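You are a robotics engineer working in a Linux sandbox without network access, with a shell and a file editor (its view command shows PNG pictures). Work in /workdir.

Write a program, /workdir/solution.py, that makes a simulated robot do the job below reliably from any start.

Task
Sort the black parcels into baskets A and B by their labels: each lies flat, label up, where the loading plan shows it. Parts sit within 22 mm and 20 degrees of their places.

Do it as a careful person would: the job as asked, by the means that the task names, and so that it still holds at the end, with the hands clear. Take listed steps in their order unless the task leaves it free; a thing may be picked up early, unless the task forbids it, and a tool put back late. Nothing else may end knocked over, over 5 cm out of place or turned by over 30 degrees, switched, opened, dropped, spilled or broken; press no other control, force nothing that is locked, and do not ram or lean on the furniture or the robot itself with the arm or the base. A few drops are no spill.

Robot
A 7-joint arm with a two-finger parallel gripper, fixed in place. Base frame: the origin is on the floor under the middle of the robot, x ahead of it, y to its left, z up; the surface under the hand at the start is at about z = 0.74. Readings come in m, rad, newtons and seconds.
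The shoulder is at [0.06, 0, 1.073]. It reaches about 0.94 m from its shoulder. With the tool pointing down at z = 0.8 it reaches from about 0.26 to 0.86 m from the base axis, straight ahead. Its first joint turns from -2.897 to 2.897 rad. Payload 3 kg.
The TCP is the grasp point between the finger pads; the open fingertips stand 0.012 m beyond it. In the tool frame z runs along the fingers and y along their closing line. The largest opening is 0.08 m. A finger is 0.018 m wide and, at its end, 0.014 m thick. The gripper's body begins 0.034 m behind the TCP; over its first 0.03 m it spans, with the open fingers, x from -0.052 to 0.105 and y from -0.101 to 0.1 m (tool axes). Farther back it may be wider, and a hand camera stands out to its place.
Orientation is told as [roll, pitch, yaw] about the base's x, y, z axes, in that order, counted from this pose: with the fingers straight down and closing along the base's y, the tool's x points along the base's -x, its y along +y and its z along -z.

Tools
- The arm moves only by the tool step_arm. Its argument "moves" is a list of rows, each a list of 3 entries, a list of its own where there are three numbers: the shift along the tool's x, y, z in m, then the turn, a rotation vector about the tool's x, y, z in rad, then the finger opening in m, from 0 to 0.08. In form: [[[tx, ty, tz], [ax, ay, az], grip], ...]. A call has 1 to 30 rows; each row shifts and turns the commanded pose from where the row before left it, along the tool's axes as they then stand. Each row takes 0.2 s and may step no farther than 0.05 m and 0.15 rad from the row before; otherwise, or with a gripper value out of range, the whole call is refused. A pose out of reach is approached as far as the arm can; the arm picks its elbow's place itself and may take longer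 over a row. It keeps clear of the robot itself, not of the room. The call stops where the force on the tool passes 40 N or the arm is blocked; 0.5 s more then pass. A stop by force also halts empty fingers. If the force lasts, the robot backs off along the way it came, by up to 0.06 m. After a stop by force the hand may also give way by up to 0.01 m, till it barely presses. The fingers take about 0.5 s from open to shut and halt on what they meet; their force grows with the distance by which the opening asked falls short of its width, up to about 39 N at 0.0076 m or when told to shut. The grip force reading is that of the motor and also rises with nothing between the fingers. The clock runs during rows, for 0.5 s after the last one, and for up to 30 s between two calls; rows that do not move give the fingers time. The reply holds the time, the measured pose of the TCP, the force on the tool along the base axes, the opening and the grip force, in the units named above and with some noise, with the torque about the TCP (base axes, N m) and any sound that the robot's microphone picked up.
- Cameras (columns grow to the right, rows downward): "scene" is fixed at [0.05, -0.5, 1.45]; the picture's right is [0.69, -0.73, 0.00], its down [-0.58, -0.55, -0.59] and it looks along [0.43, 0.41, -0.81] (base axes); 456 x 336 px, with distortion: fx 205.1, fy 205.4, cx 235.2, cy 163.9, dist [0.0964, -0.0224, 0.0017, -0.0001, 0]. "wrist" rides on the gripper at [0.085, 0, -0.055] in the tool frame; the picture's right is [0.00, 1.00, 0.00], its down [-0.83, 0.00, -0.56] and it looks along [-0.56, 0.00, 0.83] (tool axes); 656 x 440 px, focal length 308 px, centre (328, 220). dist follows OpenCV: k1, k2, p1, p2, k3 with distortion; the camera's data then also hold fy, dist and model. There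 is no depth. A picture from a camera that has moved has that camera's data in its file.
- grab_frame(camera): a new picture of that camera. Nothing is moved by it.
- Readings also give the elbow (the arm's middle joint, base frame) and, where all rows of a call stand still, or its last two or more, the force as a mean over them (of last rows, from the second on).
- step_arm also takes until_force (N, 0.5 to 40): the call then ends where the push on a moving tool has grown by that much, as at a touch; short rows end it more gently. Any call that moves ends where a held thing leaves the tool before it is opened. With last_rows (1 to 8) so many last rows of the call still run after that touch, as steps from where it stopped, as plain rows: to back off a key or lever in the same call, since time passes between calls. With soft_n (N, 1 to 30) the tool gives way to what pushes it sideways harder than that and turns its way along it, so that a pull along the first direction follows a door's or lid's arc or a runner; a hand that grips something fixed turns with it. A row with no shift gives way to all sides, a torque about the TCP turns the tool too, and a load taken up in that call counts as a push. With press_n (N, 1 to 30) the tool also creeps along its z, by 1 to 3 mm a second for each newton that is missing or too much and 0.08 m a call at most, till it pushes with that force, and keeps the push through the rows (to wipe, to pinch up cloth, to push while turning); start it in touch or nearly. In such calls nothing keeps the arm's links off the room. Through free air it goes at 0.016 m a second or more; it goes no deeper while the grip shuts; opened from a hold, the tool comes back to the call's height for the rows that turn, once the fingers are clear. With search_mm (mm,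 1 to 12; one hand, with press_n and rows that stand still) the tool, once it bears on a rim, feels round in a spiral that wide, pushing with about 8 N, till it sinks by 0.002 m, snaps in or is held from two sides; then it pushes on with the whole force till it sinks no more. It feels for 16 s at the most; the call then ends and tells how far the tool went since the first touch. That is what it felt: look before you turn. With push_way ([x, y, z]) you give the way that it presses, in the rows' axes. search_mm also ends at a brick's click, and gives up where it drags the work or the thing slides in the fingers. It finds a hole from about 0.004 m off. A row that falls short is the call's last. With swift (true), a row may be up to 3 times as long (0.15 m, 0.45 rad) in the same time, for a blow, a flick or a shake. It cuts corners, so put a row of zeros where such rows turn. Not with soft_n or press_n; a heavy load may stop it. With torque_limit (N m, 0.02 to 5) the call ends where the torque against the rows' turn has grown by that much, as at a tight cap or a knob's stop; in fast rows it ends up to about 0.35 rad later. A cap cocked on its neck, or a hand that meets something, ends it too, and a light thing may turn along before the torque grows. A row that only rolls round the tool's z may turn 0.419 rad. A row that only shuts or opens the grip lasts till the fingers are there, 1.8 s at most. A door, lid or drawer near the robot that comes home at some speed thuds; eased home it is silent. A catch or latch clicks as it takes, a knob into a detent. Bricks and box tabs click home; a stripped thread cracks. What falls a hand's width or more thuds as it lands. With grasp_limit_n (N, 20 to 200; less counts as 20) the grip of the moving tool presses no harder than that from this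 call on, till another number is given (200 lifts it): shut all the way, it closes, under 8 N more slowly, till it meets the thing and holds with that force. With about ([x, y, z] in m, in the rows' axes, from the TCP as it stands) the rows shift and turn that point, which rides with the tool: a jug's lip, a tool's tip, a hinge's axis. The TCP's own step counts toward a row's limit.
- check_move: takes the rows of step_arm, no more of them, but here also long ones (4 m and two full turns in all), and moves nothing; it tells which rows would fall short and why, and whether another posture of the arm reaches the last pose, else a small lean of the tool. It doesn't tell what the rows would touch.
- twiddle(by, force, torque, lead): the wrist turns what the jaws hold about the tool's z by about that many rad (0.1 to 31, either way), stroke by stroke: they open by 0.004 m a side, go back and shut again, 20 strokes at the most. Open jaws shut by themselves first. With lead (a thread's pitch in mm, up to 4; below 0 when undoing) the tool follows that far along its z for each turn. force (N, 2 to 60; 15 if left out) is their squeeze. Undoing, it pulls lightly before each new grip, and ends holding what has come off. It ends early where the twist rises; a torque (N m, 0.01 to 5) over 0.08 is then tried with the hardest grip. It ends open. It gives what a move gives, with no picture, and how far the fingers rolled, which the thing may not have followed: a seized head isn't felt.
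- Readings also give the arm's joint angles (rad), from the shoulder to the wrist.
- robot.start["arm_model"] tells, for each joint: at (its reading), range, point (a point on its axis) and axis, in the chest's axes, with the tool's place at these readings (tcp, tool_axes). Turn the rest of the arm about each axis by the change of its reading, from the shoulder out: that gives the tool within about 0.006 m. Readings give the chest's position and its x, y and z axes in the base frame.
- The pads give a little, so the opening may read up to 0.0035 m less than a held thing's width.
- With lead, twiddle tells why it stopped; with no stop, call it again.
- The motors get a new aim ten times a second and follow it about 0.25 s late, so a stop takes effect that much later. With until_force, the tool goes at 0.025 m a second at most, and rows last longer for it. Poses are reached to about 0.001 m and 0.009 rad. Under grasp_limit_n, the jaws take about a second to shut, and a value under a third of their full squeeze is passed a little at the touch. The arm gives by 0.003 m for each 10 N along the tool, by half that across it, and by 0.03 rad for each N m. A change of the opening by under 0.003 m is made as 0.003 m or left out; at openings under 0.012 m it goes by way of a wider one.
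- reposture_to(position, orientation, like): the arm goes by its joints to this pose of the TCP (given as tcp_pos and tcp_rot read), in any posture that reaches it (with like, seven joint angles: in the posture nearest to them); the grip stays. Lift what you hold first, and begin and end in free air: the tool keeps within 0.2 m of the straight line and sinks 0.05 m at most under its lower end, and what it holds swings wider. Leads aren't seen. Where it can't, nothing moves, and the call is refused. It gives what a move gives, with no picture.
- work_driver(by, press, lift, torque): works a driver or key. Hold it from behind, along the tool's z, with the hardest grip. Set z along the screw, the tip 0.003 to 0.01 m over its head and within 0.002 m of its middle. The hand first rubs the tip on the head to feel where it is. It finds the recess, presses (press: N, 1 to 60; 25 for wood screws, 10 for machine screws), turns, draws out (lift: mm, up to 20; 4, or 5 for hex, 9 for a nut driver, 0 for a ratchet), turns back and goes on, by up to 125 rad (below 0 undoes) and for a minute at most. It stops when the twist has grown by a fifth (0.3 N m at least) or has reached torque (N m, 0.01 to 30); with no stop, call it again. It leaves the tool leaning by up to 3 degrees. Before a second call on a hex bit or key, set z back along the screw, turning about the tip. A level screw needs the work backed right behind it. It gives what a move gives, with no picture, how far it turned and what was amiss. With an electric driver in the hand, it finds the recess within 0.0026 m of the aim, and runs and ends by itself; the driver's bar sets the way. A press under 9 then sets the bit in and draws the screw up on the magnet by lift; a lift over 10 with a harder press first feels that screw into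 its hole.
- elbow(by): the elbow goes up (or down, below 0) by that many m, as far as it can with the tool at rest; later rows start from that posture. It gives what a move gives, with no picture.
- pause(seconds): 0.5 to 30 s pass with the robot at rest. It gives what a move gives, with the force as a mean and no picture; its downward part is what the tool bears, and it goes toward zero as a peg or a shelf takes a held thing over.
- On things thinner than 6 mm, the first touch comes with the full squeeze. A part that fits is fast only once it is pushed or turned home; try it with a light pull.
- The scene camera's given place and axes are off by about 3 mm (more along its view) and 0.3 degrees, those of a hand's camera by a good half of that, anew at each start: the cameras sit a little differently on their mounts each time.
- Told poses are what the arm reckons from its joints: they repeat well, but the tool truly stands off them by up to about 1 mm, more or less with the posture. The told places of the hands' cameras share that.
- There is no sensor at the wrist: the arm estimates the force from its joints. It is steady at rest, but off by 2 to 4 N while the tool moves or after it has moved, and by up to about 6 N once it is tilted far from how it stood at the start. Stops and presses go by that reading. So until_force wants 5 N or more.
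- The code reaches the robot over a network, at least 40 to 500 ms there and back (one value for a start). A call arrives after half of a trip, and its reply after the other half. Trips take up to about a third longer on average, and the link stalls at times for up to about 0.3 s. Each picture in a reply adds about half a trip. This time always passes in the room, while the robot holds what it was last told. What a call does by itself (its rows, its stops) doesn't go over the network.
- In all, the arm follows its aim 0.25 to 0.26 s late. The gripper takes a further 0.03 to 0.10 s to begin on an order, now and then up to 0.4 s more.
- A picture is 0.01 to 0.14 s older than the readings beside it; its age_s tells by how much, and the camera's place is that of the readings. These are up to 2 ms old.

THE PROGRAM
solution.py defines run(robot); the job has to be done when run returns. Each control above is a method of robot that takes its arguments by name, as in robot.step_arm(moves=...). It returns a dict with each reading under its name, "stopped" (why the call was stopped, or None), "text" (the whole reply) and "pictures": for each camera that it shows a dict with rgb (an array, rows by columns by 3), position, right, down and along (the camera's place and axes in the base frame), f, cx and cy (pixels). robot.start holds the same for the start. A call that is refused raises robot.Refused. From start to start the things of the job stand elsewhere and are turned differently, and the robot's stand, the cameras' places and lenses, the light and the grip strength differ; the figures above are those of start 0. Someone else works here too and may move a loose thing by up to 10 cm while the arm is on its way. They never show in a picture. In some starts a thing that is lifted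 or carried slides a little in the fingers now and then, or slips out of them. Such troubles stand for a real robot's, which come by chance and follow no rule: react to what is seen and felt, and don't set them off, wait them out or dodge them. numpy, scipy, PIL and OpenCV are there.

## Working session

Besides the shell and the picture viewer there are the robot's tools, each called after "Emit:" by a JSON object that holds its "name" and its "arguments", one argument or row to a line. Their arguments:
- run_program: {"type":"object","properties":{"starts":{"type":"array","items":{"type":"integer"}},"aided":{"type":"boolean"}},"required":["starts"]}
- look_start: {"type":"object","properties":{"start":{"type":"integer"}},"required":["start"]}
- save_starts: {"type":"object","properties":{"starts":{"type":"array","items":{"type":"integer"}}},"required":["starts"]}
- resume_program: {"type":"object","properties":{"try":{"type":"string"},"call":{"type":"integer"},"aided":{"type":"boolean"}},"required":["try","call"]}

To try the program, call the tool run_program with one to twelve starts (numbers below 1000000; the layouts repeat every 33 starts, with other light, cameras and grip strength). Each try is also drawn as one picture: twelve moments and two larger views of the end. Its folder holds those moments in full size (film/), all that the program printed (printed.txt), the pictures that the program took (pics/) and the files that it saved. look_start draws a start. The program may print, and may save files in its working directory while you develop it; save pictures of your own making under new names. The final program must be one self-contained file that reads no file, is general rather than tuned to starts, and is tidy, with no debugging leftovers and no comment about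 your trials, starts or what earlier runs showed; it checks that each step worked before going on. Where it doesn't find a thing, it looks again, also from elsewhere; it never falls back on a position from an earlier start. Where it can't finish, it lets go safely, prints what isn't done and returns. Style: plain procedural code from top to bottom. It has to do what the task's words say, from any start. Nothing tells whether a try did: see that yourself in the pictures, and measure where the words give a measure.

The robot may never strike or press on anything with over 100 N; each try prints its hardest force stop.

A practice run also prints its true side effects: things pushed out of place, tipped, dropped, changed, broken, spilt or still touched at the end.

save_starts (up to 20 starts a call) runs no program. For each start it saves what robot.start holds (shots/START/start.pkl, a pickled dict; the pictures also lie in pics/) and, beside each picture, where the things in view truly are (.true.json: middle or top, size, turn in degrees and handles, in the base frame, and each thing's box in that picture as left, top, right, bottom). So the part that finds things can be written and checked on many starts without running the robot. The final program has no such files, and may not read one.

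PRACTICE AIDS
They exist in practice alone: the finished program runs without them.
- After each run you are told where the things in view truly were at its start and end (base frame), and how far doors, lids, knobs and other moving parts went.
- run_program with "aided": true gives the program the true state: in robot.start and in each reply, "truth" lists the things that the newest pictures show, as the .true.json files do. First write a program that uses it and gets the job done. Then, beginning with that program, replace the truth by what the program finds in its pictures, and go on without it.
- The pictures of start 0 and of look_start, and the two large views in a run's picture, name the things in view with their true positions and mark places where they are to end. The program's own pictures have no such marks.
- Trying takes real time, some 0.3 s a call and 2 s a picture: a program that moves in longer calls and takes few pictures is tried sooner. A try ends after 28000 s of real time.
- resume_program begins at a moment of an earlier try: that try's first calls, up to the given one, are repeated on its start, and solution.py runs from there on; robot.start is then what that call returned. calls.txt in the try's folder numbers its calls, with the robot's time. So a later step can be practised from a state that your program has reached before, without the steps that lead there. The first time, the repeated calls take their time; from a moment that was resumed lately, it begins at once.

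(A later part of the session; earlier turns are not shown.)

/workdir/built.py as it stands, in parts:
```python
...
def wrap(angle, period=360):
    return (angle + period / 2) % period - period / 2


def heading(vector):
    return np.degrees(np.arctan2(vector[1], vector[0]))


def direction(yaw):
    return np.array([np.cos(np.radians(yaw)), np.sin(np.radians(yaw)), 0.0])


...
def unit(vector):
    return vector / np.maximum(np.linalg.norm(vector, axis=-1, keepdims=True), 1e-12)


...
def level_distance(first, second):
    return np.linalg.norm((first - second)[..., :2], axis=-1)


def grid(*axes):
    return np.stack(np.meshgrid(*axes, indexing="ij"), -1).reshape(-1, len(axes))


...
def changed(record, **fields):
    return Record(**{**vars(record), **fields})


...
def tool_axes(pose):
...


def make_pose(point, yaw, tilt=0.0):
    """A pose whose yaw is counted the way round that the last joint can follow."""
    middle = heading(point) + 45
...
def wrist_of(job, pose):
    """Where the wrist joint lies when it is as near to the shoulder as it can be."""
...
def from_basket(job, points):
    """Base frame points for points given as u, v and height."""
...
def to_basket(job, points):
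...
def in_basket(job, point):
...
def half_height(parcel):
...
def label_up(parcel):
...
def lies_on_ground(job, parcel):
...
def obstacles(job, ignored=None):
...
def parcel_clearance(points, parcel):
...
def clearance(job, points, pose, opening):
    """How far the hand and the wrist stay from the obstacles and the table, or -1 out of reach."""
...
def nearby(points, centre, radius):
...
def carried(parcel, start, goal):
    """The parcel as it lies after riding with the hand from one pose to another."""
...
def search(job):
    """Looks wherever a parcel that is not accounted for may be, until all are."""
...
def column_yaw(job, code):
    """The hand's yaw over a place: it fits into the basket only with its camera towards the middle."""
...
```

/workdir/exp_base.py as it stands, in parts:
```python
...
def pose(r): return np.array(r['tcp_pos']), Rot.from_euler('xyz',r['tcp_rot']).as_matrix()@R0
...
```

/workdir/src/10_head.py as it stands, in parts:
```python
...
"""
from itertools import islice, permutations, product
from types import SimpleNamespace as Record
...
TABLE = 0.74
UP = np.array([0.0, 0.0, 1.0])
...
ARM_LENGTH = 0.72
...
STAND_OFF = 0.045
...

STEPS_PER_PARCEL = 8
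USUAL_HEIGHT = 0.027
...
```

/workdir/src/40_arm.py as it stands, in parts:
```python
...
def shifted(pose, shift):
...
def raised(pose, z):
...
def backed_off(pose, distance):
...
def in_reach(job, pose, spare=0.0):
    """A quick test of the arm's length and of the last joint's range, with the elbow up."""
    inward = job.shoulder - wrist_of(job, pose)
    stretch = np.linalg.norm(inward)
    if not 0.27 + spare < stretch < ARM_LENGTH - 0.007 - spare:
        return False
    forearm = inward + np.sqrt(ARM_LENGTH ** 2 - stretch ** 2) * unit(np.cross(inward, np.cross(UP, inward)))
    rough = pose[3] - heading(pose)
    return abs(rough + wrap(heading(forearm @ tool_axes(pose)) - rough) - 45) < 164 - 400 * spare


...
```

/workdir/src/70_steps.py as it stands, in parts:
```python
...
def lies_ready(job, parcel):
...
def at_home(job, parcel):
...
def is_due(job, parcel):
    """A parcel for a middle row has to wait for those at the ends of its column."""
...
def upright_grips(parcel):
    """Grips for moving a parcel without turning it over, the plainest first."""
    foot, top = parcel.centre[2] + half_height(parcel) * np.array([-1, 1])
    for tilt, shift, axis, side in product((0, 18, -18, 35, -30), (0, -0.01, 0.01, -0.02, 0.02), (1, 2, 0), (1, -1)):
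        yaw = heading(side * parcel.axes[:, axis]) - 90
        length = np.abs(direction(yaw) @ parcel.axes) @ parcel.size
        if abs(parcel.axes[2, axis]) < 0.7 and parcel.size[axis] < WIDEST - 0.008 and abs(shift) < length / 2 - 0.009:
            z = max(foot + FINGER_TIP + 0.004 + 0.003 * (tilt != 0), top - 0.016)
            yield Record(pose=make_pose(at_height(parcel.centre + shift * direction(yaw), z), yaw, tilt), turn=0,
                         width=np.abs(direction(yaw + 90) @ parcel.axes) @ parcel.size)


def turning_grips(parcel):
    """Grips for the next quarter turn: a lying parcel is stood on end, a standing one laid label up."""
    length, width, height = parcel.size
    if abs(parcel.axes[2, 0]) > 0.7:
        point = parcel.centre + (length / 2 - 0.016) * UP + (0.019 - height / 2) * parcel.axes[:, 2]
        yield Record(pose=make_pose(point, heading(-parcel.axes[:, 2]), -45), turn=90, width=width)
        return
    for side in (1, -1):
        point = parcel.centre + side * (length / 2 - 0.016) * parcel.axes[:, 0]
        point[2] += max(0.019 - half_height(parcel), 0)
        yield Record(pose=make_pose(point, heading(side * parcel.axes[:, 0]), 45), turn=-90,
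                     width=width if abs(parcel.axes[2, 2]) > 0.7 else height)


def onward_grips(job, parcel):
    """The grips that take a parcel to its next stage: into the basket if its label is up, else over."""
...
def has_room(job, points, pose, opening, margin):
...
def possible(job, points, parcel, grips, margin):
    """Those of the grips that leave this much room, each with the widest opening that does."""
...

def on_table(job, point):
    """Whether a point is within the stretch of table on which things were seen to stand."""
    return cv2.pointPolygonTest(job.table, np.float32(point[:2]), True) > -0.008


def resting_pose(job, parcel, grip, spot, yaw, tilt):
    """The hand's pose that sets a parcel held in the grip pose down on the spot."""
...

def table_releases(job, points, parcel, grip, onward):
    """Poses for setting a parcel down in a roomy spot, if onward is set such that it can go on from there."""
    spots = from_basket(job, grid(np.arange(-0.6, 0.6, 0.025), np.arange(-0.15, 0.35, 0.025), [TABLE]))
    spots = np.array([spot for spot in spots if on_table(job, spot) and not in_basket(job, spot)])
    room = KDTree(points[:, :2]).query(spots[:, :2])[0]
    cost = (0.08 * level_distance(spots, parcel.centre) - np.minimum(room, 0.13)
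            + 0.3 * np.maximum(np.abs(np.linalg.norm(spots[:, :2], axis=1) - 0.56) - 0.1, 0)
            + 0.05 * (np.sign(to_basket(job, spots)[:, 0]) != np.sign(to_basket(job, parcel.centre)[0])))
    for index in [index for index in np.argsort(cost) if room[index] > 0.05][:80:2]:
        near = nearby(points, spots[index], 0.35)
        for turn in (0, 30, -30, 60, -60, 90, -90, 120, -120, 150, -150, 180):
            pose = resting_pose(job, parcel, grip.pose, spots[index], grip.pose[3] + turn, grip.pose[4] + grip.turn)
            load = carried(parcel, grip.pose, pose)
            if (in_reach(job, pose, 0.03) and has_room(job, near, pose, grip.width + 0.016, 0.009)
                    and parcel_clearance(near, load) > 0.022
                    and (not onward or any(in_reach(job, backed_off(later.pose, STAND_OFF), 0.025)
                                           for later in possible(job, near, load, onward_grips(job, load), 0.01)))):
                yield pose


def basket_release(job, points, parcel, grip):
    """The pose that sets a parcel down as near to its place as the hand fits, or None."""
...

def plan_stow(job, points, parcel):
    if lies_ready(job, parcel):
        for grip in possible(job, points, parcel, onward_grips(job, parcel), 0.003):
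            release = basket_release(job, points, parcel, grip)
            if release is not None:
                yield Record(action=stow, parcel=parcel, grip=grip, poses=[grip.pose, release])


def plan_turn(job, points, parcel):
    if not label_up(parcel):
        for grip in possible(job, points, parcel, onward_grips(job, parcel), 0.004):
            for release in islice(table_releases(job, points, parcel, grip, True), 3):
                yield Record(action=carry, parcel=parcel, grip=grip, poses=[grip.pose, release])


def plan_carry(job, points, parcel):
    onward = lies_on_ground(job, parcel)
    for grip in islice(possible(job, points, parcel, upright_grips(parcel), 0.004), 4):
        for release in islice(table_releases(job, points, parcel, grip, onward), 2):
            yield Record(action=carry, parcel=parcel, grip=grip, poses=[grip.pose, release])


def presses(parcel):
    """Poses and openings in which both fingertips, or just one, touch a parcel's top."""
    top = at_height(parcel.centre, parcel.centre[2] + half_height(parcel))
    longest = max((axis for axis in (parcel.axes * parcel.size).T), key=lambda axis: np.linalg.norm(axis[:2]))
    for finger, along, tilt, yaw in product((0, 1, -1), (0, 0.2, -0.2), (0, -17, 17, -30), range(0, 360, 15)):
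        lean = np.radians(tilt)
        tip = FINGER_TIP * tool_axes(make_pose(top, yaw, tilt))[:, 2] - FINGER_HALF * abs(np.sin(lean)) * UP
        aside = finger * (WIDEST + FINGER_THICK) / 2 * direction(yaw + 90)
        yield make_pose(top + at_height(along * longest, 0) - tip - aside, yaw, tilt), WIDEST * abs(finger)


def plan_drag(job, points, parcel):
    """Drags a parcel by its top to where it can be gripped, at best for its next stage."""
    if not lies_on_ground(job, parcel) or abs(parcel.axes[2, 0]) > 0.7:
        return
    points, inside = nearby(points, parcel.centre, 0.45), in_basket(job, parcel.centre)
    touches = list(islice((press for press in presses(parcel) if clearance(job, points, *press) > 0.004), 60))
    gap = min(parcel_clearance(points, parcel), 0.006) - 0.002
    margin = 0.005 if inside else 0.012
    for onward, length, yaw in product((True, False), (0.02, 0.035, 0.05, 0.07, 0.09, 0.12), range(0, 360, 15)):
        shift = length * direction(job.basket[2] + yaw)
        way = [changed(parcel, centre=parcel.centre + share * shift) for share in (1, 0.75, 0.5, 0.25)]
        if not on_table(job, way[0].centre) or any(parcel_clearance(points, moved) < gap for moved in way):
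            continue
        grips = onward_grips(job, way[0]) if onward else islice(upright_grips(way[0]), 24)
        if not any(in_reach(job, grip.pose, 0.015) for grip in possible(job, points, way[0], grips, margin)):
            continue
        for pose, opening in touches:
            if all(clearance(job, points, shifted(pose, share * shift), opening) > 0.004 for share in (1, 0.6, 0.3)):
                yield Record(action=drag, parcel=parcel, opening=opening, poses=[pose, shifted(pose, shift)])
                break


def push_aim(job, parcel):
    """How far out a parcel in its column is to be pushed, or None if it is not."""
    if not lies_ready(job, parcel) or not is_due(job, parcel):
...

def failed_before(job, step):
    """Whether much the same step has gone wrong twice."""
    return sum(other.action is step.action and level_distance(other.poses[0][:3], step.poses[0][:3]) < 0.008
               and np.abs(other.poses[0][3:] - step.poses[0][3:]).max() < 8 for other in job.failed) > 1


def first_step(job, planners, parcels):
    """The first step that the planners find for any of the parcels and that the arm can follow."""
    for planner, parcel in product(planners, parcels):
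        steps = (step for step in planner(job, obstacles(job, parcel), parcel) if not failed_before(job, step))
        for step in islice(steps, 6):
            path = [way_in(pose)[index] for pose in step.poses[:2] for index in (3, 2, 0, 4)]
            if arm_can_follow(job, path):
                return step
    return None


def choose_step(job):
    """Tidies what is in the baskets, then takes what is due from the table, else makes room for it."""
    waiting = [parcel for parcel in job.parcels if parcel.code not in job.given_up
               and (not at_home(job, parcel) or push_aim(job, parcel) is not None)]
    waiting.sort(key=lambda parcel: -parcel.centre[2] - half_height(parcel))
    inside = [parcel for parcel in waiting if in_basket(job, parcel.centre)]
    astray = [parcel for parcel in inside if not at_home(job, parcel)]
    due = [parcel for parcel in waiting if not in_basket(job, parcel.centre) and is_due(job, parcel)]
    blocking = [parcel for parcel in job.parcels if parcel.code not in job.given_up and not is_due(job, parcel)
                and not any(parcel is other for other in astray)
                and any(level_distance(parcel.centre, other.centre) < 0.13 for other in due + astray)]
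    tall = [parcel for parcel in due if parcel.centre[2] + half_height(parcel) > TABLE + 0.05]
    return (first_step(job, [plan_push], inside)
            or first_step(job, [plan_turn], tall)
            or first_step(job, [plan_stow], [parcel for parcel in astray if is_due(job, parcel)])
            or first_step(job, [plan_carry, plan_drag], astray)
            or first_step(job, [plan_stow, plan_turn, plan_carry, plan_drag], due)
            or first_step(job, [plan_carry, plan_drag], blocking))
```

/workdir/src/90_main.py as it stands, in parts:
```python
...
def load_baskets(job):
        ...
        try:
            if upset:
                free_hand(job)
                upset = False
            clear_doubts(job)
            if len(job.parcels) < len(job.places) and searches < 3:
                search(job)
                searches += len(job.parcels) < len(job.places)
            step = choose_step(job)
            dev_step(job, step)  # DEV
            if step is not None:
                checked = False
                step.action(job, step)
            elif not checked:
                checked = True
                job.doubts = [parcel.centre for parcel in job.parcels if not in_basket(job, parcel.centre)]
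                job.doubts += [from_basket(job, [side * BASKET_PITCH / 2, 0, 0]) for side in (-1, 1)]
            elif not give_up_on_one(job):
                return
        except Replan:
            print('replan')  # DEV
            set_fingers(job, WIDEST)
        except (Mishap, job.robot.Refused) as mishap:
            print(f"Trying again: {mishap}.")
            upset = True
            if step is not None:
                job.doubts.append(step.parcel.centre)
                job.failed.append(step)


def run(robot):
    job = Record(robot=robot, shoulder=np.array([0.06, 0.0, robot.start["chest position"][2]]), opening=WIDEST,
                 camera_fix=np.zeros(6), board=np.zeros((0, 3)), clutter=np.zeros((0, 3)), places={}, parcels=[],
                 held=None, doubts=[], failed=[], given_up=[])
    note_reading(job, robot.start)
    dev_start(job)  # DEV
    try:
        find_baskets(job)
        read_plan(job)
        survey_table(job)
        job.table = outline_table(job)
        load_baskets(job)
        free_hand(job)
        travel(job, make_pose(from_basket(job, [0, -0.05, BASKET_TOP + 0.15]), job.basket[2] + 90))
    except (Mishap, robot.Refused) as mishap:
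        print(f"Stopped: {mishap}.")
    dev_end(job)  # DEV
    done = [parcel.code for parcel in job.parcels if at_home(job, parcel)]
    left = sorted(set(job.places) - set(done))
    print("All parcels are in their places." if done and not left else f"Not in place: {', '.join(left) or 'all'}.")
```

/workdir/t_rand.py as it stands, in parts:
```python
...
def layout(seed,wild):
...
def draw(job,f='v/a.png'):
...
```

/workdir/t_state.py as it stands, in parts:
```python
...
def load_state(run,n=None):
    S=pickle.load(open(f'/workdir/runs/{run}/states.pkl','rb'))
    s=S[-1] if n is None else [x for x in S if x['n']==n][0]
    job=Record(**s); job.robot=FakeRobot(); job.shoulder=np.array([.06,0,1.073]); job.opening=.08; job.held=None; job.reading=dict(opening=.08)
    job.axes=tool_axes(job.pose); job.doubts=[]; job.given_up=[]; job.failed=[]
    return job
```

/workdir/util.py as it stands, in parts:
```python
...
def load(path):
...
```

```bash
cd /workdir && cat dev/exp_el.py | head -60; cat t_reach.py | head -60; python3 - <<'EOF'
from t_state import *
def j7(job,pose):
    inward = job.shoulder - wrist_of(job, pose)
    stretch = np.linalg.norm(inward)
    if stretch>.72: return np.nan
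    forearm = inward + np.sqrt(ARM_LENGTH ** 2 - stretch ** 2) * unit(np.cross(inward, np.cross(UP, inward)))
    rough = pose[3] - heading(pose)
    return rough + wrap(heading(forearm @ tool_axes(pose)) - rough) - 45
for run in ['011_start10','011_start2','011_start3','011_start6','012_start1','012_start4','012_start5','012_start7']:
    job=load_state(run)
    print(run,[round(j7(job,make_pose(from_basket(job,[job.places[c].u,v,.759]),column_yaw(job,c)))) for c in ('A1','A2','B1','B2') for v in (-.03,.03)])
for tilt in (-45,45):
  for r in (.45,.55,.65,.75):
    print(tilt,r,[ (y,int(np.nan_to_num(j7(job,make_pose([r,0,.798 if tilt<0 else .76],y,tilt)),nan=999))) for y in range(-120,211,30)])
EOF
```

```text
def run(robot):
    job = Record(robot=robot, shoulder=np.array([0.06, 0.0, 1.073]), opening=WIDEST)
    note_reading(job, robot.pause(seconds=.5))
    pose=np.array([-0.1265673374506307, 0.6438882927134447, 0.796388940023751, 24.71187358948663, -45.0])
    def show():
        print(job.reading['joint angles'],job.reading['elbow'],job.pose.round(3))
        path=[shifted(backed_off(pose,.045),.06*UP),backed_off(pose,.045),pose]
        poses = [p for a, b in zip([job.pose, *path], path) for p in between(a, b, 1.0, 50)]
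        print(robot.check_move(moves=rows_through(job,poses,1.0))['text'])
    show()
    r=robot.elbow(by=0.3); print(r['text']); note_reading(job,r); show()
    mid=make_pose(.5*direction(heading(pose))+.98*UP,heading(pose)+45)
    move(job,[raised(job.pose,.98),mid]); show()
    r=robot.elbow(by=0.3); note_reading(job,r); show()
    for yaw in (-100,-130,-100,0,200,220,200,100,45):
        move(job,[np.r_[mid[:3],heading(pose)+yaw,0]]); print(yaw,job.reading['joint angles'],job.reading['elbow'],job.reading['stopped'])
from t_state import *
import re
D=pickle.load(open('runs/013_start2/reach.pkl','rb'))
job=Record(shoulder=np.array([.06,0,1.073]))
def posture(pose,k):
    axes=tool_axes(pose); hub=pose[:3]-.207*axes[:,2]
    inward=job.shoulder-hub
    st=np.linalg.norm(wrist_of(job,pose)-job.shoulder)
    # elbow raised by share k of its natural height
    h=np.sqrt(max(.72**2-st**2,0))/2*k
    n=unit(UP-(UP@unit(inward))*unit(inward))
    f=inward*.55+h*n
    loc=f@axes
    a=-np.degrees(np.arctan2(-loc[1],loc[0]))
    mid=pose[3]-heading(pose)
    a=mid+wrap(-a-mid) if abs(wrap(-a-mid))<abs(wrap(a-mid)) and False else a
    return st,mid+wrap(heading([loc[0],loc[1]])*SG-mid),np.degrees(np.arccos(-unit(f)@axes[:,2]))
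SG=1
print(posture(make_pose([.56,0,.8],30),1))
from collections import Counter
print(Counter(re.sub(r'[\d.]+ (m|rad)','',s.split(': ',1)[1].split(';')[0]) if s else 'ok' for p,s,n in D))
rows=np.array([[*posture(p,0),*posture(p,1)[1:],p[3]-heading(p),p[4],s==''] for p,s,n in D])
W,H=1300,900
im=np.full((H,W,3),255,np.uint8)
for j,col in enumerate((1,3,5)):
    for r,(p,s,n) in zip(rows,D):
        c=(0,160,0) if r[-1] else ((0,0,255) if 'stretched' in s else (255,0,0))
        cv2.circle(im,(int((r[col]+180)*2.9),int(j*300+290-(r[0]-.3)*640)),3,c,-1)
    for a in (-119,209): cv2.line(im,(int((a+180)*2.9),j*300),(int((a+180)*2.9),j*300+300),(0,0,0),1)
    for st in (.70,.7194): cv2.line(im,(0,int(j*300+290-(st-.3)*640)),(W,int(j*300+290-(st-.3)*640)),(0,0,0),1)
cv2.imwrite('v/a.png',im)
011_start10 [14, 17, -157, -154, 41, 41, -128, -129]
011_start2 [33, 34, -134, -134, 66, 63, -104, -107]
011_start3 [22, 25, -146, -145, 54, 53, -115, -117]
011_start6 [7, 11, -164, -161, 33, 35, -134, -134]
012_start1 [17, 20, -153, -151, 47, 47, -121, -122]
012_start4 [12, 15, -158, -156, 40, 41, -127, -128]
012_start5 [28, 30, -140, -139, 60, 58, -109, -112]
012_start7 [19, 22, -151, -149, 47, 47, -122, -124]
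-45 0.45 [(-120, -207), (-90, -210), (-60, -226), (-30, -233), (0, -225), (30, 143), (60, 136), (90, 120), (120, 117), (150, 124), (180, 135), (210, 145)]
-45 0.55 [(-120, -199), (-90, -197), (-60, -208), (-30, -224), (0, -225), (30, 134), (60, 118), (90, 107), (120, 109), (150, 120), (180, 135), (210, 149)]
-45 0.65 [(-120, -191), (-90, -184), (-60, -189), (-30, -210), (0, -225), (30, 120), (60, 99), (90, 94), (120, 101), (150, 115), (180, 135), (210, 154)]
-45 0.75 [(-120, -178), (-90, -171), (-60, -170), (-30, -187), (0, -225), (30, 97), (60, 80), (90, 81), (120, 88), (150, 999), (180, 999), (210, 999)]
45 0.45 [(-120, -37), (-90, -54), (-60, -60), (-30, -54), (0, -45), (30, -35), (60, -29), (90, -35), (120, -52), (150, -54), (180, -45), (210, 324)]
45 0.55 [(-120, -56), (-90, -69), (-60, -68), (-30, -59), (0, -45), (30, -30), (60, -21), (90, -20), (120, -33), (150, -46), (180, -45), (210, 316)]
45 0.65 [(-120, -76), (-90, -83), (-60, -77), (-30, -64), (0, -45), (30, -25), (60, -12), (90, -6), (120, -13), (150, -33), (180, -45), (210, 303)]
45 0.75 [(-120, -96), (-90, -96), (-60, -90), (-30, 999), (0, 999), (30, 999), (60, 0), (90, 6), (120, 6), (150, -11), (180, -45), (210, 281)]
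```

```bash
cd /workdir && tail -12 runs/014_start4/printed.txt | cut -c1-200; grep -c short runs/009_start6/printed.txt; grep -E "A2|A4|A6" runs/009_start6/printed.txt | cut -c1-170 | head -20; python3 - <<'EOF'
import glob,json,numpy as np
for d in sorted(glob.glob('shots/*'),key=lambda d:int(d.split('/')[1])):
    T={}
    for f in glob.glob(d+'/pics/*.true.json'):
        for t in json.load(open(f))['things']: T[t['name']]=t
    print(d,[(n,np.round(t['centre'],3).tolist(),t.get('yaw')) for n,t in T.items() if 'basket' in n])
EOF
```

```text
would fall short: row 3, 4, 5 (row 3: joint 2, 7 at its end (1 is at the shoulder); short by 0.007 m and 0.105 rad; no clear posture reaches the last pose from here; it does with the tool turned by [0
[1.361, 0.024, 0.517, 2.297, -0.016, 0.824, -0.665] [0.0369, 0.086, 1.3872] [-9.50000e-02  4.91000e-01  9.80000e-01  1.46276e+02 -1.15000e-01]
would fall short: row 3, 4, 5 (row 3: joint 2, 7 at its end (1 is at the shoulder); short by 0.008 m and 0.105 rad; no clear posture reaches the last pose from here; it does with the tool turned by [0
-100 [1.351, 0.024, 0.532, 2.295, -0.023, 0.829, 1.878] [0.0359, 0.0861, 1.387] None
-130 [1.349, 0.021, 0.532, 2.3, -0.017, 0.82, 2.084] [0.0361, 0.0849, 1.3871] None
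-100 [1.342, 0.021, 0.539, 2.3, -0.016, 0.819, 1.869] [0.0361, 0.0849, 1.3871] None
0 [1.288, 0.028, 0.593, 2.293, -0.023, 0.826, 0.138] [0.0371, 0.0869, 1.3873] None
200 [1.178, 0.03, 0.703, 2.293, -0.03, 0.827, -3.356] [0.038, 0.0869, 1.387] None
220 [0.562, 0.082, 1.325, 2.295, -0.112, 0.827, -3.641] [0.0569, 0.0921, 1.386] None
200 [0.604, 0.077, 1.281, 2.295, -0.098, 0.829, -3.306] [0.054, 0.092, 1.386] None
100 [0.74, 0.045, 1.141, 2.299, -0.052, 0.824, -1.593] [0.0449, 0.0879, 1.387] None
45 [0.794, 0.051, 1.087, 2.293, -0.063, 0.827, -0.627] [0.0461, 0.0899, 1.387] None
0
shots/0 []
shots/1 []
shots/2 [('double basket', [0.5, -0.08, 0.785], -90.0)]
shots/3 [('double basket', [0.375, 0.332, 0.785], -45.0)]
shots/4 []
shots/5 []
shots/6 []
shots/7 []
shots/8 [('double basket', [0.41, 0.368, 0.785], -45.0)]
shots/9 []
shots/10 [('double basket', [0.339, 0.438, 0.785], -45.0)]
shots/11 []
shots/12 []
shots/13 []
shots/14 []
shots/15 [('double basket', [0.45, -0.03, 0.785], -90.0)]
shots/16 []
shots/17 [('double basket', [0.339, 0.368, 0.785], -45.0)]
shots/18 [('double basket', [0.269, 0.438, 0.785], -45.0)]
shots/19 []
```

```bash
cd /workdir && head -30 runs/009_start6/printed.txt | cut -c1-200; echo; grep -E "==" runs/009_start18/printed.txt | cut -c1-150 | head -30; tail -3 runs/009_start18/printed.txt | cut -c1-300; ls runs/009_start18 runs/008_start6; python3 - <<'EOF'
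import pickle,glob
for n in range(20):
    s=pickle.load(open(f'shots/{n}/start.pkl','rb')); print(n,s['tcp_pos'],s['tcp_rot'],s['chest position'][2])
s=pickle.load(open('shots/6/start.pkl','rb'))
print(s['arm_model'])
EOF
```

```text
basket [ 0.31  0.53  1.08 59.42 34.  ] True True [0.74, 0.588, 0.534, 1.246, -0.164, 1.962, 0.234]
'every row is in reach'
basket [ 0.32  0.49  1.06 45.   30.  ] True True [0.613, 0.415, 0.508, 1.555, -0.024, 1.719, 0.351]
basket [  0.36   0.35   0.98 -35.    15.  ] True True [0.417, -0.108, 0.368, 2.431, 0.389, 0.892, 1.136]
basket [  0.18   0.53   0.98 125.    15.  ] True True [0.731, 0.253, 0.705, 2.025, -0.37, 1.152, -0.562]
plan [  0.41   0.52   1.11  59.   -18.  ] True True [0.478, 0.065, 0.517, 1.998, -0.035, 0.768, -0.017]
plan [  0.3    0.54   1.11  31.   -26.  ] True True [0.567, -0.063, 0.625, 2.145, -0.36, 0.717, 0.894]
side [ 0.59  0.15  0.99 20.   30.  ] True True [0.188, 0.433, 0.122, 1.644, -0.072, 1.59, -0.019]
side [ 0.53  0.13  1.   70.   10.  ] True True [0.138, -0.017, 0.178, 2.26, -0.162, 1.016, -0.817]
side [ 0.65  0.27  1.   60.    0.  ] True True [0.225, 0.389, 0.222, 1.749, -0.094, 1.016, -0.567]
side [ 0.67  0.28  1.   30.   10.  ] True True [0.326, 0.56, 0.136, 1.426, -0.087, 1.335, -0.044]
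side [-4.0e-02  6.8e-01  1.0e+00  7.0e+01  1.0e+01] True True [1.279, 0.698, 0.602, 1.332, -0.29, 1.367, 0.654]
side [-0.04  0.7   1.   20.   10.  ] True True [1.311, 0.656, 0.483, 1.375, -0.124, 1.213, 1.401]
side [ 2.0e-02  7.8e-01  9.5e-01  3.0e+01 -2.5e+01] True True [1.553, 0.78, 0.216, 1.283, -0.665, 1.014, 1.52]
side [  0.07   0.77   0.98  60.   -10.  ] True True [1.269, 0.761, 0.445, 1.274, -0.454, 1.044, 0.737]
col -0.0775 True True [1.227, 0.222, 0.042, 2.344, -0.024, 0.574, 2.077]
    True 0.0 [1.499, 0.531, -0.192, 2.292, 0.3, 0.342, 1.838] (array([0., 0.]), 0.0)
col 0.0775 True True [1.004, 0.101, -0.035, 2.52, 0.016, 0.52, -1.4]
    True -0.00039999999999995595 [1.056, 0.442, -0.065, 2.471, 0.117, 0.225, -1.473] (array([0., 0.]), 0.0)
col -0.16749999999999998 True True [1.384, 0.328, 0.024, 2.171, -0.014, 0.642, -0.935]
    True -0.00029999999999996696 [1.393, 0.599, 0.016, 2.133, -0.016, 0.407, -0.935] (array([0., 0.]), 0.0)
col 0.16749999999999998 True True [1.267, 0.094, -0.483, 2.546, 0.089, 0.513, 1.496]
    True 0.00039999999999995595 [1.152, 0.456, -0.286, 2.475, 0.508, 0.258, 1.18] (array([0., 0.]), 0.0)
probe [0.71 0.71 0.  ] (array([0., 0.]), 0.0)
   0.03 [0.0001 0.0298 0.0222] (array([0., 0.]), 0.0)
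   0.032 [0.0001 0.032  0.0223] (array([-0.0007,  0.0007]), 0.0)
   0.034 [-0.0002  0.0344  0.0221] (array([-0.0007,  0.0021]), 1.0)
probe [-0.71 -0.71 -0.  ] (array([-0.0007,  0.0021]), 1.0)
   0.03 [ 0.     -0.0301  0.0224] (array([-0.0007,  0.0021]), 1.0)
   0.032 [-0.0003 -0.032   0.0216] (array([-0.0007,  0.0021]), 1.0)

   0.008 [ 0.0077 -0.0002  0.0222] (array([0.    , 0.0014]), 0.0)
   0.01 [0.0107 0.0001 0.0219] (array([0.0014, 0.0014]), 0.0)
   0.012 [0.0121 0.0001 0.022 ] (array([0.0042, 0.0014]), 0.0)
runs/008_start6:
calls.txt
film
film.png
pics
printed.txt
solution.py

runs/009_start18:
calls.txt
data.pkl
film
film.png
pics
printed.txt
solution.py
0 [0.4113, -0.2071, 1.0192] [0.002, 0.0, 0.0] 1.0731
1 [0.4311, 0.2528, 1.0089] [0.0, 0.0, 0.0] 1.0731
2 [0.4741, -0.0807, 1.0464] [0.0, 0.002, 0.0] 1.0729
3 [0.393, 0.2847, 1.0682] [0.0, 0.002, -0.002] 1.073
4 [0.434, 0.2167, 1.0416] [0.0, 0.0, 0.0] 1.0732
5 [0.4188, 0.2941, 1.0631] [0.002, -0.002, 0.0] 1.0729
6 [0.4891, 0.0261, 1.1048] [0.0, 0.0, 0.0] 1.0731
7 [0.4743, -0.012, 1.0331] [-0.002, -0.002, 0.0] 1.0731
8 [0.2531, 0.4718, 1.0961] [0.0, 0.002, -0.001] 1.073
9 [0.2309, -0.3721, 1.0327] [0.0, 0.0, 0.0] 1.0731
10 [0.3344, 0.322, 1.1072] [0.0, 0.0, 0.004] 1.073
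11 [0.4647, -0.1408, 1.0248] [0.0, 0.0, 0.0] 1.073
12 [0.4837, 0.0379, 1.0118] [0.0, 0.0, 0.0] 1.0729
13 [0.5505, 0.0072, 1.0775] [0.0, 0.0, 0.0] 1.0729
14 [-0.103, -0.4337, 1.0904] [0.0, 0.0, 0.0] 1.0729
15 [0.4643, -0.2178, 1.0796] [0.0, 0.0, 0.0] 1.073
16 [0.2534, -0.4786, 1.0551] [0.0, 0.0, 0.0] 1.073
17 [0.3438, 0.4415, 1.0393] [0.0, 0.0, 0.002] 1.0729
18 [0.4431, 0.1464, 1.0127] [0.0, 0.0, 0.0] 1.0728
19 [0.4121, 0.2796, 1.1115] [0.0, 0.0, 0.0] 1.073
{'at': [0.05027, -0.3824, 0.0096, 2.38325, 0.00436, 1.14057, 0.0576], 'range': [[-2.86234, 2.86234], [-1.72788, 1.72788], [-2.86234, 2.86234], [0.10472, 3.03687], [-2.86234, 2.86234], [-0.57596, 3.12414], [-3.64774, 2.07694]], 'point': [[0.06, 0.0, 0.0], [0.06, 0.0, 0.0], [-0.0578, -0.0059, 0.2932], [0.0186, -0.0013, 0.324], [0.4014, 0.0211, 0.2389], [0.4014, 0.0211, 0.2389], [0.4893, 0.0262, 0.1319]], 'axis': [[0.0, 0.0, 1.0], [-0.0503, 0.9987, 0.0], [-0.3727, -0.0188, 0.9277], [-0.0592, 0.9982, -0.0036], [0.9075, 0.0523, -0.4168], [-0.0574, 0.9984, 0.0003], [0.0003, 0.0004, -1.0]], 'slides': [False, False, False, False, False, False, False], 'tcp': [0.4893, 0.0262, 0.0319], 'tool_axes': [[-1.0, 0.0002, -0.0003], [0.0002, 1.0, 0.0004], [0.0003, 0.0004, -1.0]]}
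```

```bash
cd /workdir && python3 - <<'EOF'
def sub(f,a,b,n=1):
    s=open(f).read(); assert s.count(a)>=1,(f,a); open(f,'w').write(s.replace(a,b) if n==0 else s.replace(a,b,n))
def repl(f,name,new):
    import re
    s=open(f).read(); m=re.search(r'^def '+name+r'\(.*?(?=^def |^# ---|^[A-Z_, ]+ = |\Z)',s,re.S|re.M); assert m,name
    open(f,'w').write(s[:m.start()]+new.strip('\n')+('\n\n\n' if m.end()<len(s) else '\n')+s[m.end():] if new.strip() else s[:m.start()]+s[m.end():])
open('ed.py','w').write('''import re
def sub(f,a,b,n=1):
    f='/workdir/src/'+f if '/' not in f else f
    s=open(f).read(); assert s.count(a)>=1,(f,a); open(f,'w').write(s.replace(a,b) if n==0 else s.replace(a,b,n))
def repl(f,name,new):
    f='/workdir/src/'+f
    s=open(f).read(); m=re.search(r'^def '+name+r'\\(.*?(?=^def |^# ---|^[A-Z_, ]+ = |\\Z)',s,re.S|re.M); assert m,name
    open(f,'w').write(s[:m.start()]+new.strip('\\n')+('\\n\\n\\n' if m.end()<len(s) else '\\n')+s[m.end():] if new.strip() else s[:m.start()]+s[m.end():])
''')
EOF
python3 - <<'EOF'
from ed import *
sub('40_arm.py','< 164 - 400 * spare','< 172 - 700 * spare')
F='70_steps.py'
sub(F,'product((0, 18, -18, 35, -30), (0, -0.01','product((0, 18, -18, 35, -30, 48), (0, -0.01')
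repl(F,'turning_grips','''
def turning_grips(parcel):
    """Grips for the next quarter turn: a lying parcel is stood on end, a standing one laid label up."""
    length, width, height = parcel.size
    if abs(parcel.axes[2, 0]) > 0.7:
        point = parcel.centre + (length / 2 - 0.016) * UP + (0.019 - height / 2) * parcel.axes[:, 2]
        for tilt in (-45, 60):
            yield Record(pose=make_pose(point, heading(tilt * parcel.axes[:, 2]), tilt), turn=-90 * np.sign(tilt), width=width)
        return
    for tilt, side in product((45, -30), (1, -1)):
        point = parcel.centre + side * (length / 2 - 0.016) * parcel.axes[:, 0]
        point[2] += max(0.019 - half_height(parcel), 0)
        yield Record(pose=make_pose(point, heading(tilt * side * parcel.axes[:, 0]), tilt), turn=-90 * np.sign(tilt),
                     width=width if abs(parcel.axes[2, 2]) > 0.7 else height)
''')
repl(F,'on_table','''
def worn_out(job, pose):
    """Whether two steps have begun in much the same pose already."""
    return sum(level_distance(step.poses[0][:3], pose[:3]) < 0.007 and np.abs(step.poses[0][3:] - pose[3:]).max() < 8
               for step in job.history) > 1


def can_go_on(job, points, parcel, margin):
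    """Whether a parcel can be gripped for its next stage with ease."""
    return any(in_reach(job, backed_off(grip.pose, STAND_OFF), 0.02) and in_reach(job, grip.pose, 0.02)
               and not worn_out(job, grip.pose) for grip in possible(job, points, parcel, onward_grips(job, parcel), margin))


def inside_table(job, point):
    """How far a point is within the stretch of table on which things were seen to stand."""
    return cv2.pointPolygonTest(job.table, np.float32(point[:2]), True)
''')
repl(F,'table_releases','''
def table_releases(job, points, parcel, grip, onward, avoided=()):
    """Poses for setting a parcel down in a roomy spot, if onward is set such that it can go on from there."""
    spots = from_basket(job, grid(np.arange(-0.6, 0.6, 0.025), np.arange(-0.125, 0.35, 0.025), [TABLE]))
    spots = np.array([spot for spot in spots if inside_table(job, spot) > 0.015 and not in_basket(job, spot)])
    room = KDTree(points[:, :2]).query(spots[:, :2])[0]
    for other in avoided:
        room *= level_distance(spots, other.centre) > NEIGHBOURHOOD + 0.02
    cost = (0.08 * level_distance(spots, parcel.centre) - np.minimum(room, 0.13)
            + 0.3 * np.maximum(np.abs(np.linalg.norm(spots[:, :2], axis=1) - 0.56) - 0.1, 0)
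            + 0.1 * (np.sign(to_basket(job, spots)[:, 0]) != np.sign(to_basket(job, parcel.centre)[0])))
    for index in [index for index in np.argsort(cost) if room[index] > 0.05][:120:2]:
        near = nearby(points, spots[index], 0.35)
        for turn in (0, 30, -30, 60, -60, 90, -90, 120, -120, 150, -150, 180):
            pose = resting_pose(job, parcel, grip.pose, spots[index], grip.pose[3] + turn, grip.pose[4] + grip.turn)
            load = carried(parcel, grip.pose, pose)
            if (in_reach(job, pose, 0.03) and has_room(job, near, pose, grip.width + 0.016, 0.009)
                    and parcel_clearance(near, load) > 0.022 and (not onward or can_go_on(job, near, load, 0.01))):
                yield pose
                break
''')
repl(F,'plan_stow','''
def plan_stow(job, points, parcel):
    if lies_ready(job, parcel):
        for grip in possible(job, points, parcel, onward_grips(job, parcel), 0.003):
            release = basket_release(job, points, parcel, grip)
            if release is not None and (np.abs(release - grip.pose) > [0.006, 0.006, 0.006, 8, 8]).any():
                yield Record(action=stow, parcel=parcel, grip=grip, poses=[grip.pose, release])
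''')
repl(F,'plan_turn','''
def plan_turn(job, points, parcel):
    if not label_up(parcel):
        grips = list(possible(job, points, parcel, onward_grips(job, parcel), 0.004))
        for onward, grip in product((True, False), grips):
            for release in islice(table_releases(job, points, parcel, grip, onward), 2):
                yield Record(action=carry, parcel=parcel, grip=grip, poses=[grip.pose, release])
''')
repl(F,'plan_carry','''
def plan_carry(job, points, parcel, avoided=()):
    onward = lies_on_ground(job, parcel)
    for grip in islice(possible(job, points, parcel, upright_grips(parcel), 0.004), 4):
        for release in islice(table_releases(job, points, parcel, grip, onward, avoided), 2):
            yield Record(action=carry, parcel=parcel, grip=grip, poses=[grip.pose, release])
''')
sub(F,'product((0, 1, -1), (0, 0.2, -0.2), (0, -17, 17, -30), range(0, 360, 15)):','product((0, 1, -1), (0, 0.2, -0.2), (0, -17, 17, -32, 32, 45), range(0, 360, 15)):')
sub(F,'for finger, along, tilt, yaw in product((0, 1, -1), (0, 0.2, -0.2), (0, -17, 17, -32, 32, 45), range(0, 360, 15)):','for finger, along, tilt, yaw in product((0, 1, -1), (0, 0.2, -0.2), (0, -17, 17, -32, 32, 45), range(0, 360, 15)):')
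repl(F,'plan_drag','''
def plan_drag(job, points, parcel):
    """Drags a parcel by its top to where it can be gripped, at best for its next stage."""
    if not lies_on_ground(job, parcel) or abs(parcel.axes[2, 0]) > 0.7:
        return
    points, inside = nearby(points, parcel.centre, 0.5), in_basket(job, parcel.centre)
    touches = list(islice((press for press in presses(parcel) if clearance(job, points, *press) > 0.004
                           and in_reach(job, raised(press[0], press[0][2] - 0.008)) and not worn_out(job, press[0])), 60))
    gap = min(parcel_clearance(points, parcel), 0.006) - 0.002
    margin = 0.005 if inside else 0.012
    lengths = (0.02, 0.035, 0.05, 0.07, 0.09, 0.12, 0.15, 0.19) if touches else ()
    for onward, length, yaw in product((True, False), lengths, range(0, 360, 15)):
        shifts = np.linspace(length, 0, int(length / 0.02) + 3)[:-1, None] * direction(job.basket[2] + yaw)
        way = [changed(parcel, centre=parcel.centre + shift) for shift in shifts]
        if inside_table(job, way[0].centre) < 0 or any(parcel_clearance(points, moved) < gap for moved in way):
            continue
        if not (can_go_on(job, points, way[0], margin) if onward else any(
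                in_reach(job, grip.pose, 0.015) for grip in possible(job, points, way[0], upright_grips(way[0]), margin))):
            continue
        for pose, opening in touches:
            if all(clearance(job, points, shifted(pose, shift), opening) > 0.004 for shift in shifts):
                yield Record(action=drag, parcel=parcel, opening=opening, poses=[pose, shifted(pose, shifts[0])])
                break
''')
repl(F,'failed_before','')
sub(F,'if not failed_before(job, step))','if not worn_out(job, step.poses[0]))')
repl(F,'choose_step','''
def choose_step(job):
    """Tidies what is in the baskets, then takes what is due from the table, else makes room for it."""
    parcels = sorted((parcel for parcel in job.parcels if parcel.code not in job.given_up),
                     key=lambda parcel: -parcel.centre[2] - half_height(parcel))
    inside = [parcel for parcel in parcels if in_basket(job, parcel.centre)]
    astray = [parcel for parcel in inside if not at_home(job, parcel)]
    due = [parcel for parcel in parcels if not in_basket(job, parcel.centre) and is_due(job, parcel)]
    tall = [parcel for parcel in due if parcel.centre[2] + half_height(parcel) > TABLE + 0.05]
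    awkward = [parcel for parcel in due if not can_go_on(job, obstacles(job, parcel), parcel, 0.004)]
    in_the_way = [parcel for parcel in parcels if not is_due(job, parcel) and (in_basket(job, parcel.centre) or any(
        level_distance(parcel.centre, other.centre) < NEIGHBOURHOOD for other in awkward))]
    return (first_step(job, [plan_push], inside)
            or first_step(job, [plan_turn], tall)
            or first_step(job, [plan_stow], [parcel for parcel in astray if is_due(job, parcel)])
            or first_step(job, [plan_carry, plan_drag], astray)
            or first_step(job, [plan_stow, plan_turn], due)
            or first_step(job, [plan_carry, plan_drag], awkward)
            or first_step(job, [partial(plan_carry, avoided=awkward)], in_the_way))
''')
sub('10_head.py','from itertools','from functools import partial\nfrom itertools')
sub('10_head.py','STEPS_PER_PARCEL = 8','NEIGHBOURHOOD = 0.15\nSTEPS_PER_PARCEL = 8')
sub('90_main.py','''                checked = False
                step.action''','''                checked = False
                job.history.append(step)
                step.action''')
sub('90_main.py','''                job.failed.append(step)
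''','')
sub('90_main.py','failed=[]','history=[]')
sub('/workdir/t_state.py','job.failed=[]','job.history=[]')
EOF
OMP_NUM_THREADS=1 timeout 570 python3 t_rand.py n 0 36
```

```text
0 start10 [] {'stow': 13, 'turn': 4, 'carry': 3, 'drag': 2} 25
1 start2 [] {'stow': 13, 'turn': 4, 'carry': 4, 'drag': 1} 25
2 start3 [] {'stow': 13, 'turn': 4, 'carry': 3, 'drag': 2} 26
3 start6 [] {'stow': 13, 'turn': 4, 'carry': 4, 'drag': 2} 26
4 start0 [] {'stow': 13, 'turn': 4, 'carry': 3, 'drag': 1} 24
5 start1 [] {'stow': 13, 'turn': 4, 'carry': 4, 'drag': 3} 31
6 start4 [] {'stow': 13, 'turn': 4, 'carry': 2, 'drag': 3} 27
7 start5 [] {'stow': 13, 'carry': 3, 'turn': 4, 'drag': 1} 25
8 start7 [] {'stow': 13, 'turn': 4, 'carry': 3, 'drag': 2} 24
9 start10 [] {'stow': 13, 'turn': 4, 'carry': 5, 'drag': 3} 26
10 start2 [] {'stow': 13, 'turn': 4, 'carry': 2, 'drag': 2} 26
11 start3 [] {'stow': 13, 'carry': 4, 'turn': 4, 'drag': 1} 23
13 start0 [] {'stow': 13, 'turn': 4, 'carry': 5} 23
12 start6 [('A6', [-328.0, 302.0], 58, 0.92, [0.0, 0.0, 1.0])] {'stow': 12, 'turn': 4, 'carry': 3, 'drag': 1} 35
14 start1 [] {'stow': 13, 'turn': 4, 'carry': 6} 27
15 start4 [] {'stow': 13, 'turn': 4, 'carry': 4} 26
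16 start5 [] {'stow': 13, 'carry': 5, 'turn': 4} 26
17 start7 [] {'stow': 13, 'turn': 4, 'carry': 5, 'drag': 2} 28
19 start2 [] {'stow': 13, 'turn': 4, 'carry': 3, 'drag': 1} 24
18 start10 [('A6', [-239.0, 263.0], 39, 0.87, [0.0, 0.0, 1.0])] {'stow': 12, 'turn': 4, 'carry': 4} 31
20 start3 [] {'stow': 13, 'turn': 4, 'carry': 2, 'drag': 2} 24
21 start6 [] {'stow': 13, 'turn': 4, 'carry': 4, 'drag': 2} 31
22 start0 [] {'stow': 13, 'turn': 4, 'carry': 3, 'drag': 1} 22
23 start1 [] {'stow': 13, 'turn': 4, 'carry': 5, 'drag': 2} 28
24 start4 [] {'stow': 13, 'turn': 4, 'carry': 5, 'drag': 3} 35
25 start5 [] {'stow': 13, 'turn': 4, 'carry': 4} 24
26 start7 [] {'stow': 13, 'turn': 4, 'carry': 3, 'drag': 3} 28
27 start10 [] {'stow': 13, 'carry': 7, 'turn': 4, 'drag': 2} 30
28 start2 [] {'stow': 13, 'carry': 5, 'turn': 4} 24
29 start3 [] {'stow': 13, 'carry': 7, 'turn': 4, 'drag': 1} 28
30 start6 [] {'stow': 13, 'carry': 7, 'turn': 4, 'drag': 1} 29
31 start0 [] {'stow': 13, 'carry': 6, 'turn': 4, 'drag': 1} 25
32 start1 [] {'stow': 13, 'carry': 4, 'turn': 4, 'drag': 1} 24
33 start4 [] {'stow': 13, 'turn': 4, 'carry': 4, 'drag': 2} 26
34 start5 [] {'stow': 13, 'turn': 4, 'carry': 2, 'drag': 2} 26
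35 start7 [] {'stow': 13, 'turn': 4, 'carry': 5, 'drag': 1} 25
failed 2 of 36
```

```bash
cd /workdir && export OMP_NUM_THREADS=1; python3 - <<'EOF'
from t_rand import *
ims=[]
for s in (12,18):
    job=layout(s,False); draw(job,f'v/{s}.png'); ims.append(cv2.imread(f'v/{s}.png')[:,:1400])
    p=[p for p in job.parcels if p.code=='A6'][0]; job.parcels=[p]
    pts=obstacles(job,p)
    R=[(round(clearance(job,pts,*q),4),round(wrap(q[0][3]-heading(q[0]))),q[0][4],q[1]) for q in presses(p)]
    print(sorted(R,reverse=True)[:10]); print(to_basket(job,job.board).round(3))
cv2.imwrite('v/a.png',cv2.resize(np.vstack(ims),None,fx=.7,fy=.7,interpolation=cv2.INTER_AREA))
EOF
```

```text
[(np.float64(0.03), 180, np.float64(45.0), 0.0), (np.float64(0.03), 152, np.float64(32.0), 0.08), (np.float64(0.03), -165, np.float64(45.0), 0.0), (np.float64(0.03), -167, np.float64(45.0), 0.08), (np.float64(0.03), -168, np.float64(45.0), 0.08), (np.float64(0.0246), -28, np.float64(-32.0), 0.08), (np.float64(0.0215), 169, np.float64(45.0), 0.08), (np.float64(0.0214), 168, np.float64(45.0), 0.08), (np.float64(0.0214), 154, np.float64(45.0), 0.08), (np.float64(0.0121), 153, np.float64(45.0), 0.08)]
[[-0.129  0.201  0.74 ]
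 [-0.156  0.356  1.012]
 [ 0.279  0.271  0.74 ]
 [ 0.253  0.425  1.012]]
[(np.float64(0.0277), -175, np.float64(17.0), 0.08), (np.float64(0.0211), -174, np.float64(17.0), 0.08), (np.float64(0.0163), 157, np.float64(32.0), 0.08), (np.float64(0.0157), -160, np.float64(17.0), 0.08), (np.float64(0.0151), 172, np.float64(32.0), 0.08), (np.float64(0.0149), 156, np.float64(32.0), 0.08), (np.float64(0.0149), -24, np.float64(-32.0), 0.08), (np.float64(0.0139), 155, np.float64(32.0), 0.08), (np.float64(0.0139), -25, np.float64(-32.0), 0.08), (np.float64(0.0127), 171, np.float64(32.0), 0.08)]
[[-0.138  0.192  0.74 ]
 [-0.146  0.349  1.011]
 [ 0.277  0.214  0.74 ]
 [ 0.269  0.371  1.011]]
```

View /workdir/v/a.png

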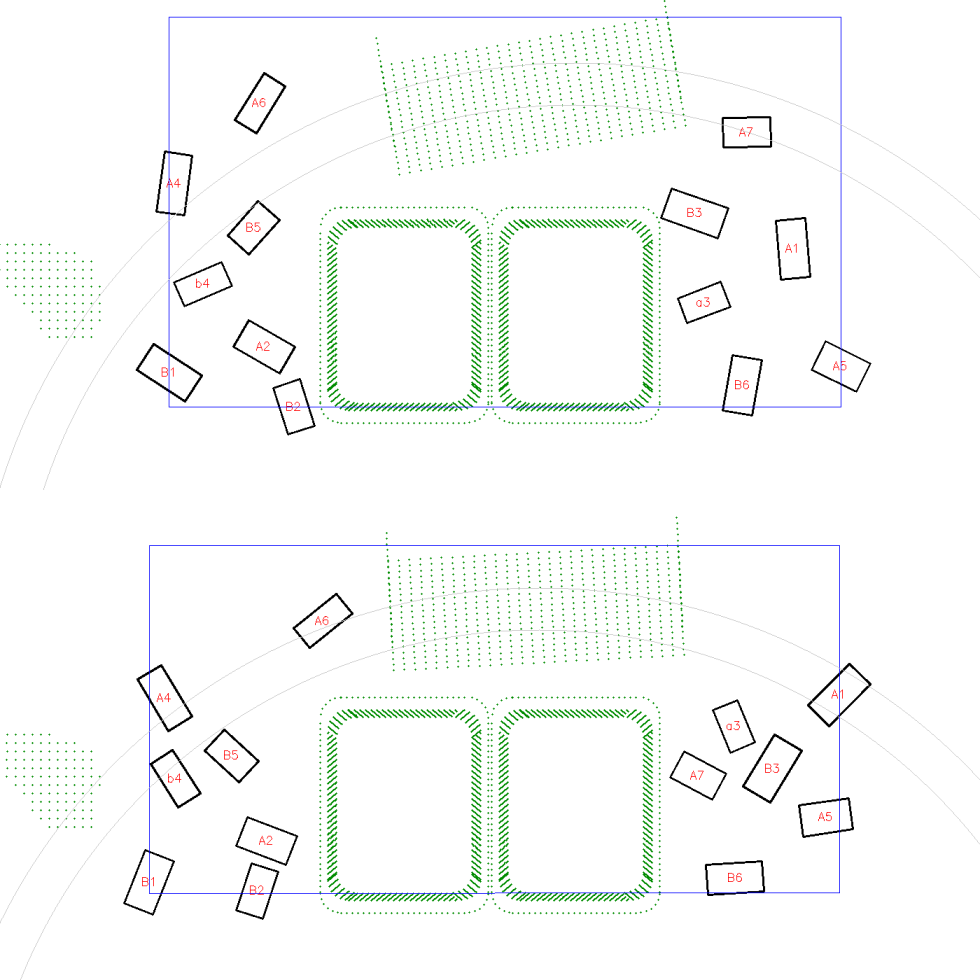

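```bash
cd /workdir && export OMP_NUM_THREADS=1; python3 - <<'EOF'
from ed import *
F='70_steps.py'
repl(F,'plan_drag','''
def plan_drag(job, points, parcel):
    """Drags a parcel by its top: at best to where it can go on, else to where it can be gripped, else nearer."""
    def goes_on(moved):
        return can_go_on(job, points, moved, margin)

    def can_be_gripped(moved):
        return any(in_reach(job, grip.pose, 0.015) for grip in possible(job, points, moved, upright_grips(moved), margin))

    def is_nearer(moved):
        return 0.7 < np.hypot(*moved.centre[:2]) < np.hypot(*parcel.centre[:2]) - 0.03

    if not lies_on_ground(job, parcel) or abs(parcel.axes[2, 0]) > 0.7:
        return
    points, margin = nearby(points, parcel.centre, 0.5), 0.005 if in_basket(job, parcel.centre) else 0.012
    touches = list(islice((press for press in presses(parcel) if clearance(job, points, *press) > 0.004
                           and in_reach(job, shifted(press[0], -0.008 * UP)) and not worn_out(job, press[0])), 60))
    gap = min(parcel_clearance(points, parcel), 0.006) - 0.002
    lengths = (0.02, 0.035, 0.05, 0.07, 0.09, 0.12, 0.15, 0.19) if touches else ()
    for will_do, length, yaw in product((goes_on, can_be_gripped, is_nearer), lengths, range(0, 360, 15)):
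        shifts = np.linspace(length, 0, int(length / 0.02) + 3)[:-1, None] * direction(job.basket[2] + yaw)
        way = [changed(parcel, centre=parcel.centre + shift) for shift in shifts]
        if (inside_table(job, way[0].centre) > 0 and all(parcel_clearance(points, moved) > gap for moved in way)
                and will_do(way[0])):
            for pose, opening in touches:
                if all(clearance(job, points, shifted(pose, shift), opening) > 0.004 for shift in shifts):
                    yield Record(action=drag, parcel=parcel, opening=opening, poses=[pose, shifted(pose, shifts[0])])
                    break
''')
sub('10_head.py','NEIGHBOURHOOD = 0.15','NEIGHBOURHOOD = 0.24')
EOF
python3 t_rand.py n 12 | tail -12 & python3 t_rand.py n 18 | tail -12 > v/1.txt; wait; cat v/1.txt
```

```text
carry B4 [-410.   44.  753.] -157 r 0.76 | [(-410, 44, 756, 23, 0), (-375, -75, 756, 53, 0)]
turn B4 [-375.  -75.  753.] -127 r 0.65 | [(-388, -92, 759, -127, 45), (-374, -69, 798, -97, -45)]
turn B4 [-375.  -75.  777.] 76 r 0.65 | [(-376, -81, 798, -97, 60), (-373, -54, 759, -97, -30)]
stow B4 [-375.  -75.  753.] 83 r 0.65 | [(-375, -75, 756, 83, 0), (170, 27, 759, 0, 0)]
carry B3 [293. 145. 750.] 161 r 0.67 | [(302, 142, 759, 161, -18), (384, 97, 759, 161, -18)]
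stow B3 [375. 100. 750.] 161 r 0.65 | [(375, 100, 756, -19, 0), (75, 28, 759, -180, 0)]
drag A6 [-328.  302.  754.] 58 r 0.92 | [(-356, 263, 784, -45, 45), (-356, 228, 784, -45, 45)]
drag A6 [-328.  267.  754.] 58 r 0.89 | [(-324, 263, 784, -45, 32), (-373, 79, 784, -45, 32)]
stow A6 [-377.   84.  754.] 58 r 0.77 | [(-377, 84, 756, 58, 0), (-75, -27, 759, 0, 0)]
drag A4 [-451.  188.  754.] 82 r 0.89 | [(-446, 180, 783, -60, 45), (-386, 76, 783, -60, 45)]
stow A4 [-391.   84.  754.] 82 r 0.78 | [(-391, 84, 756, 82, 0), (-75, 27, 759, 0, 0)]
 [] {'stow': 13, 'turn': 4, 'carry': 3, 'drag': 3} 31
turn A3 [475.  50. 773.] 45 r 0.72 | [(469, 51, 790, 173, 60), (392, 48, 759, 173, -30)]
stow A3 [375.  50. 753.] -7 r 0.67 | [(375, 50, 756, 173, 0), (-170, 27, 759, -180, 0)]
carry B2 [-333. -123.  754.] 72 r 0.59 | [(-339, -142, 759, -108, 18), (-406, 31, 759, -108, 18)]
stow B2 [-400.   50.  754.] 72 r 0.76 | [(-400, 50, 756, 72, 0), (171, 27, 759, 0, 0)]
stow B4 [-450. -100.  753.] -117 r 0.69 | [(-450, -100, 756, -117, 0), (170, 27, 759, 0, 0)]
stow B6 [ 350. -105.  752.] 4 r 0.53 | [(360, -104, 756, 4, 0), (173, -28, 759, 0, 0)]
carry A2 [-319.  -51.  756.] 159 r 0.63 | [(-319, -51, 756, -21, 0), (-375, -75, 756, -51, 0)]
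stow A2 [-375.  -75.  756.] 129 r 0.65 | [(-375, -75, 756, 129, 0), (-75, 27, 759, 0, 0)]
carry A4 [-465.  153.  754.] -59 r 0.88 | [(-459, 144, 759, -59, 35), (-375, -85, 759, -89, 35)]
stow A4 [-375.  -75.  754.] -89 r 0.65 | [(-375, -75, 756, -89, 0), (-75, 27, 759, 0, 0)]
drag A6 [-239.  263.  754.] 39 r 0.87 | [(-274, 266, 784, -90, 32), (-274, 231, 784, -90, 32)]
 [('A6', [-239.0, 228.0], 39, 0.84, [0.0, 0.0, 1.0])] {'stow': 12, 'turn': 4, 'carry': 4, 'drag': 1} 41
```

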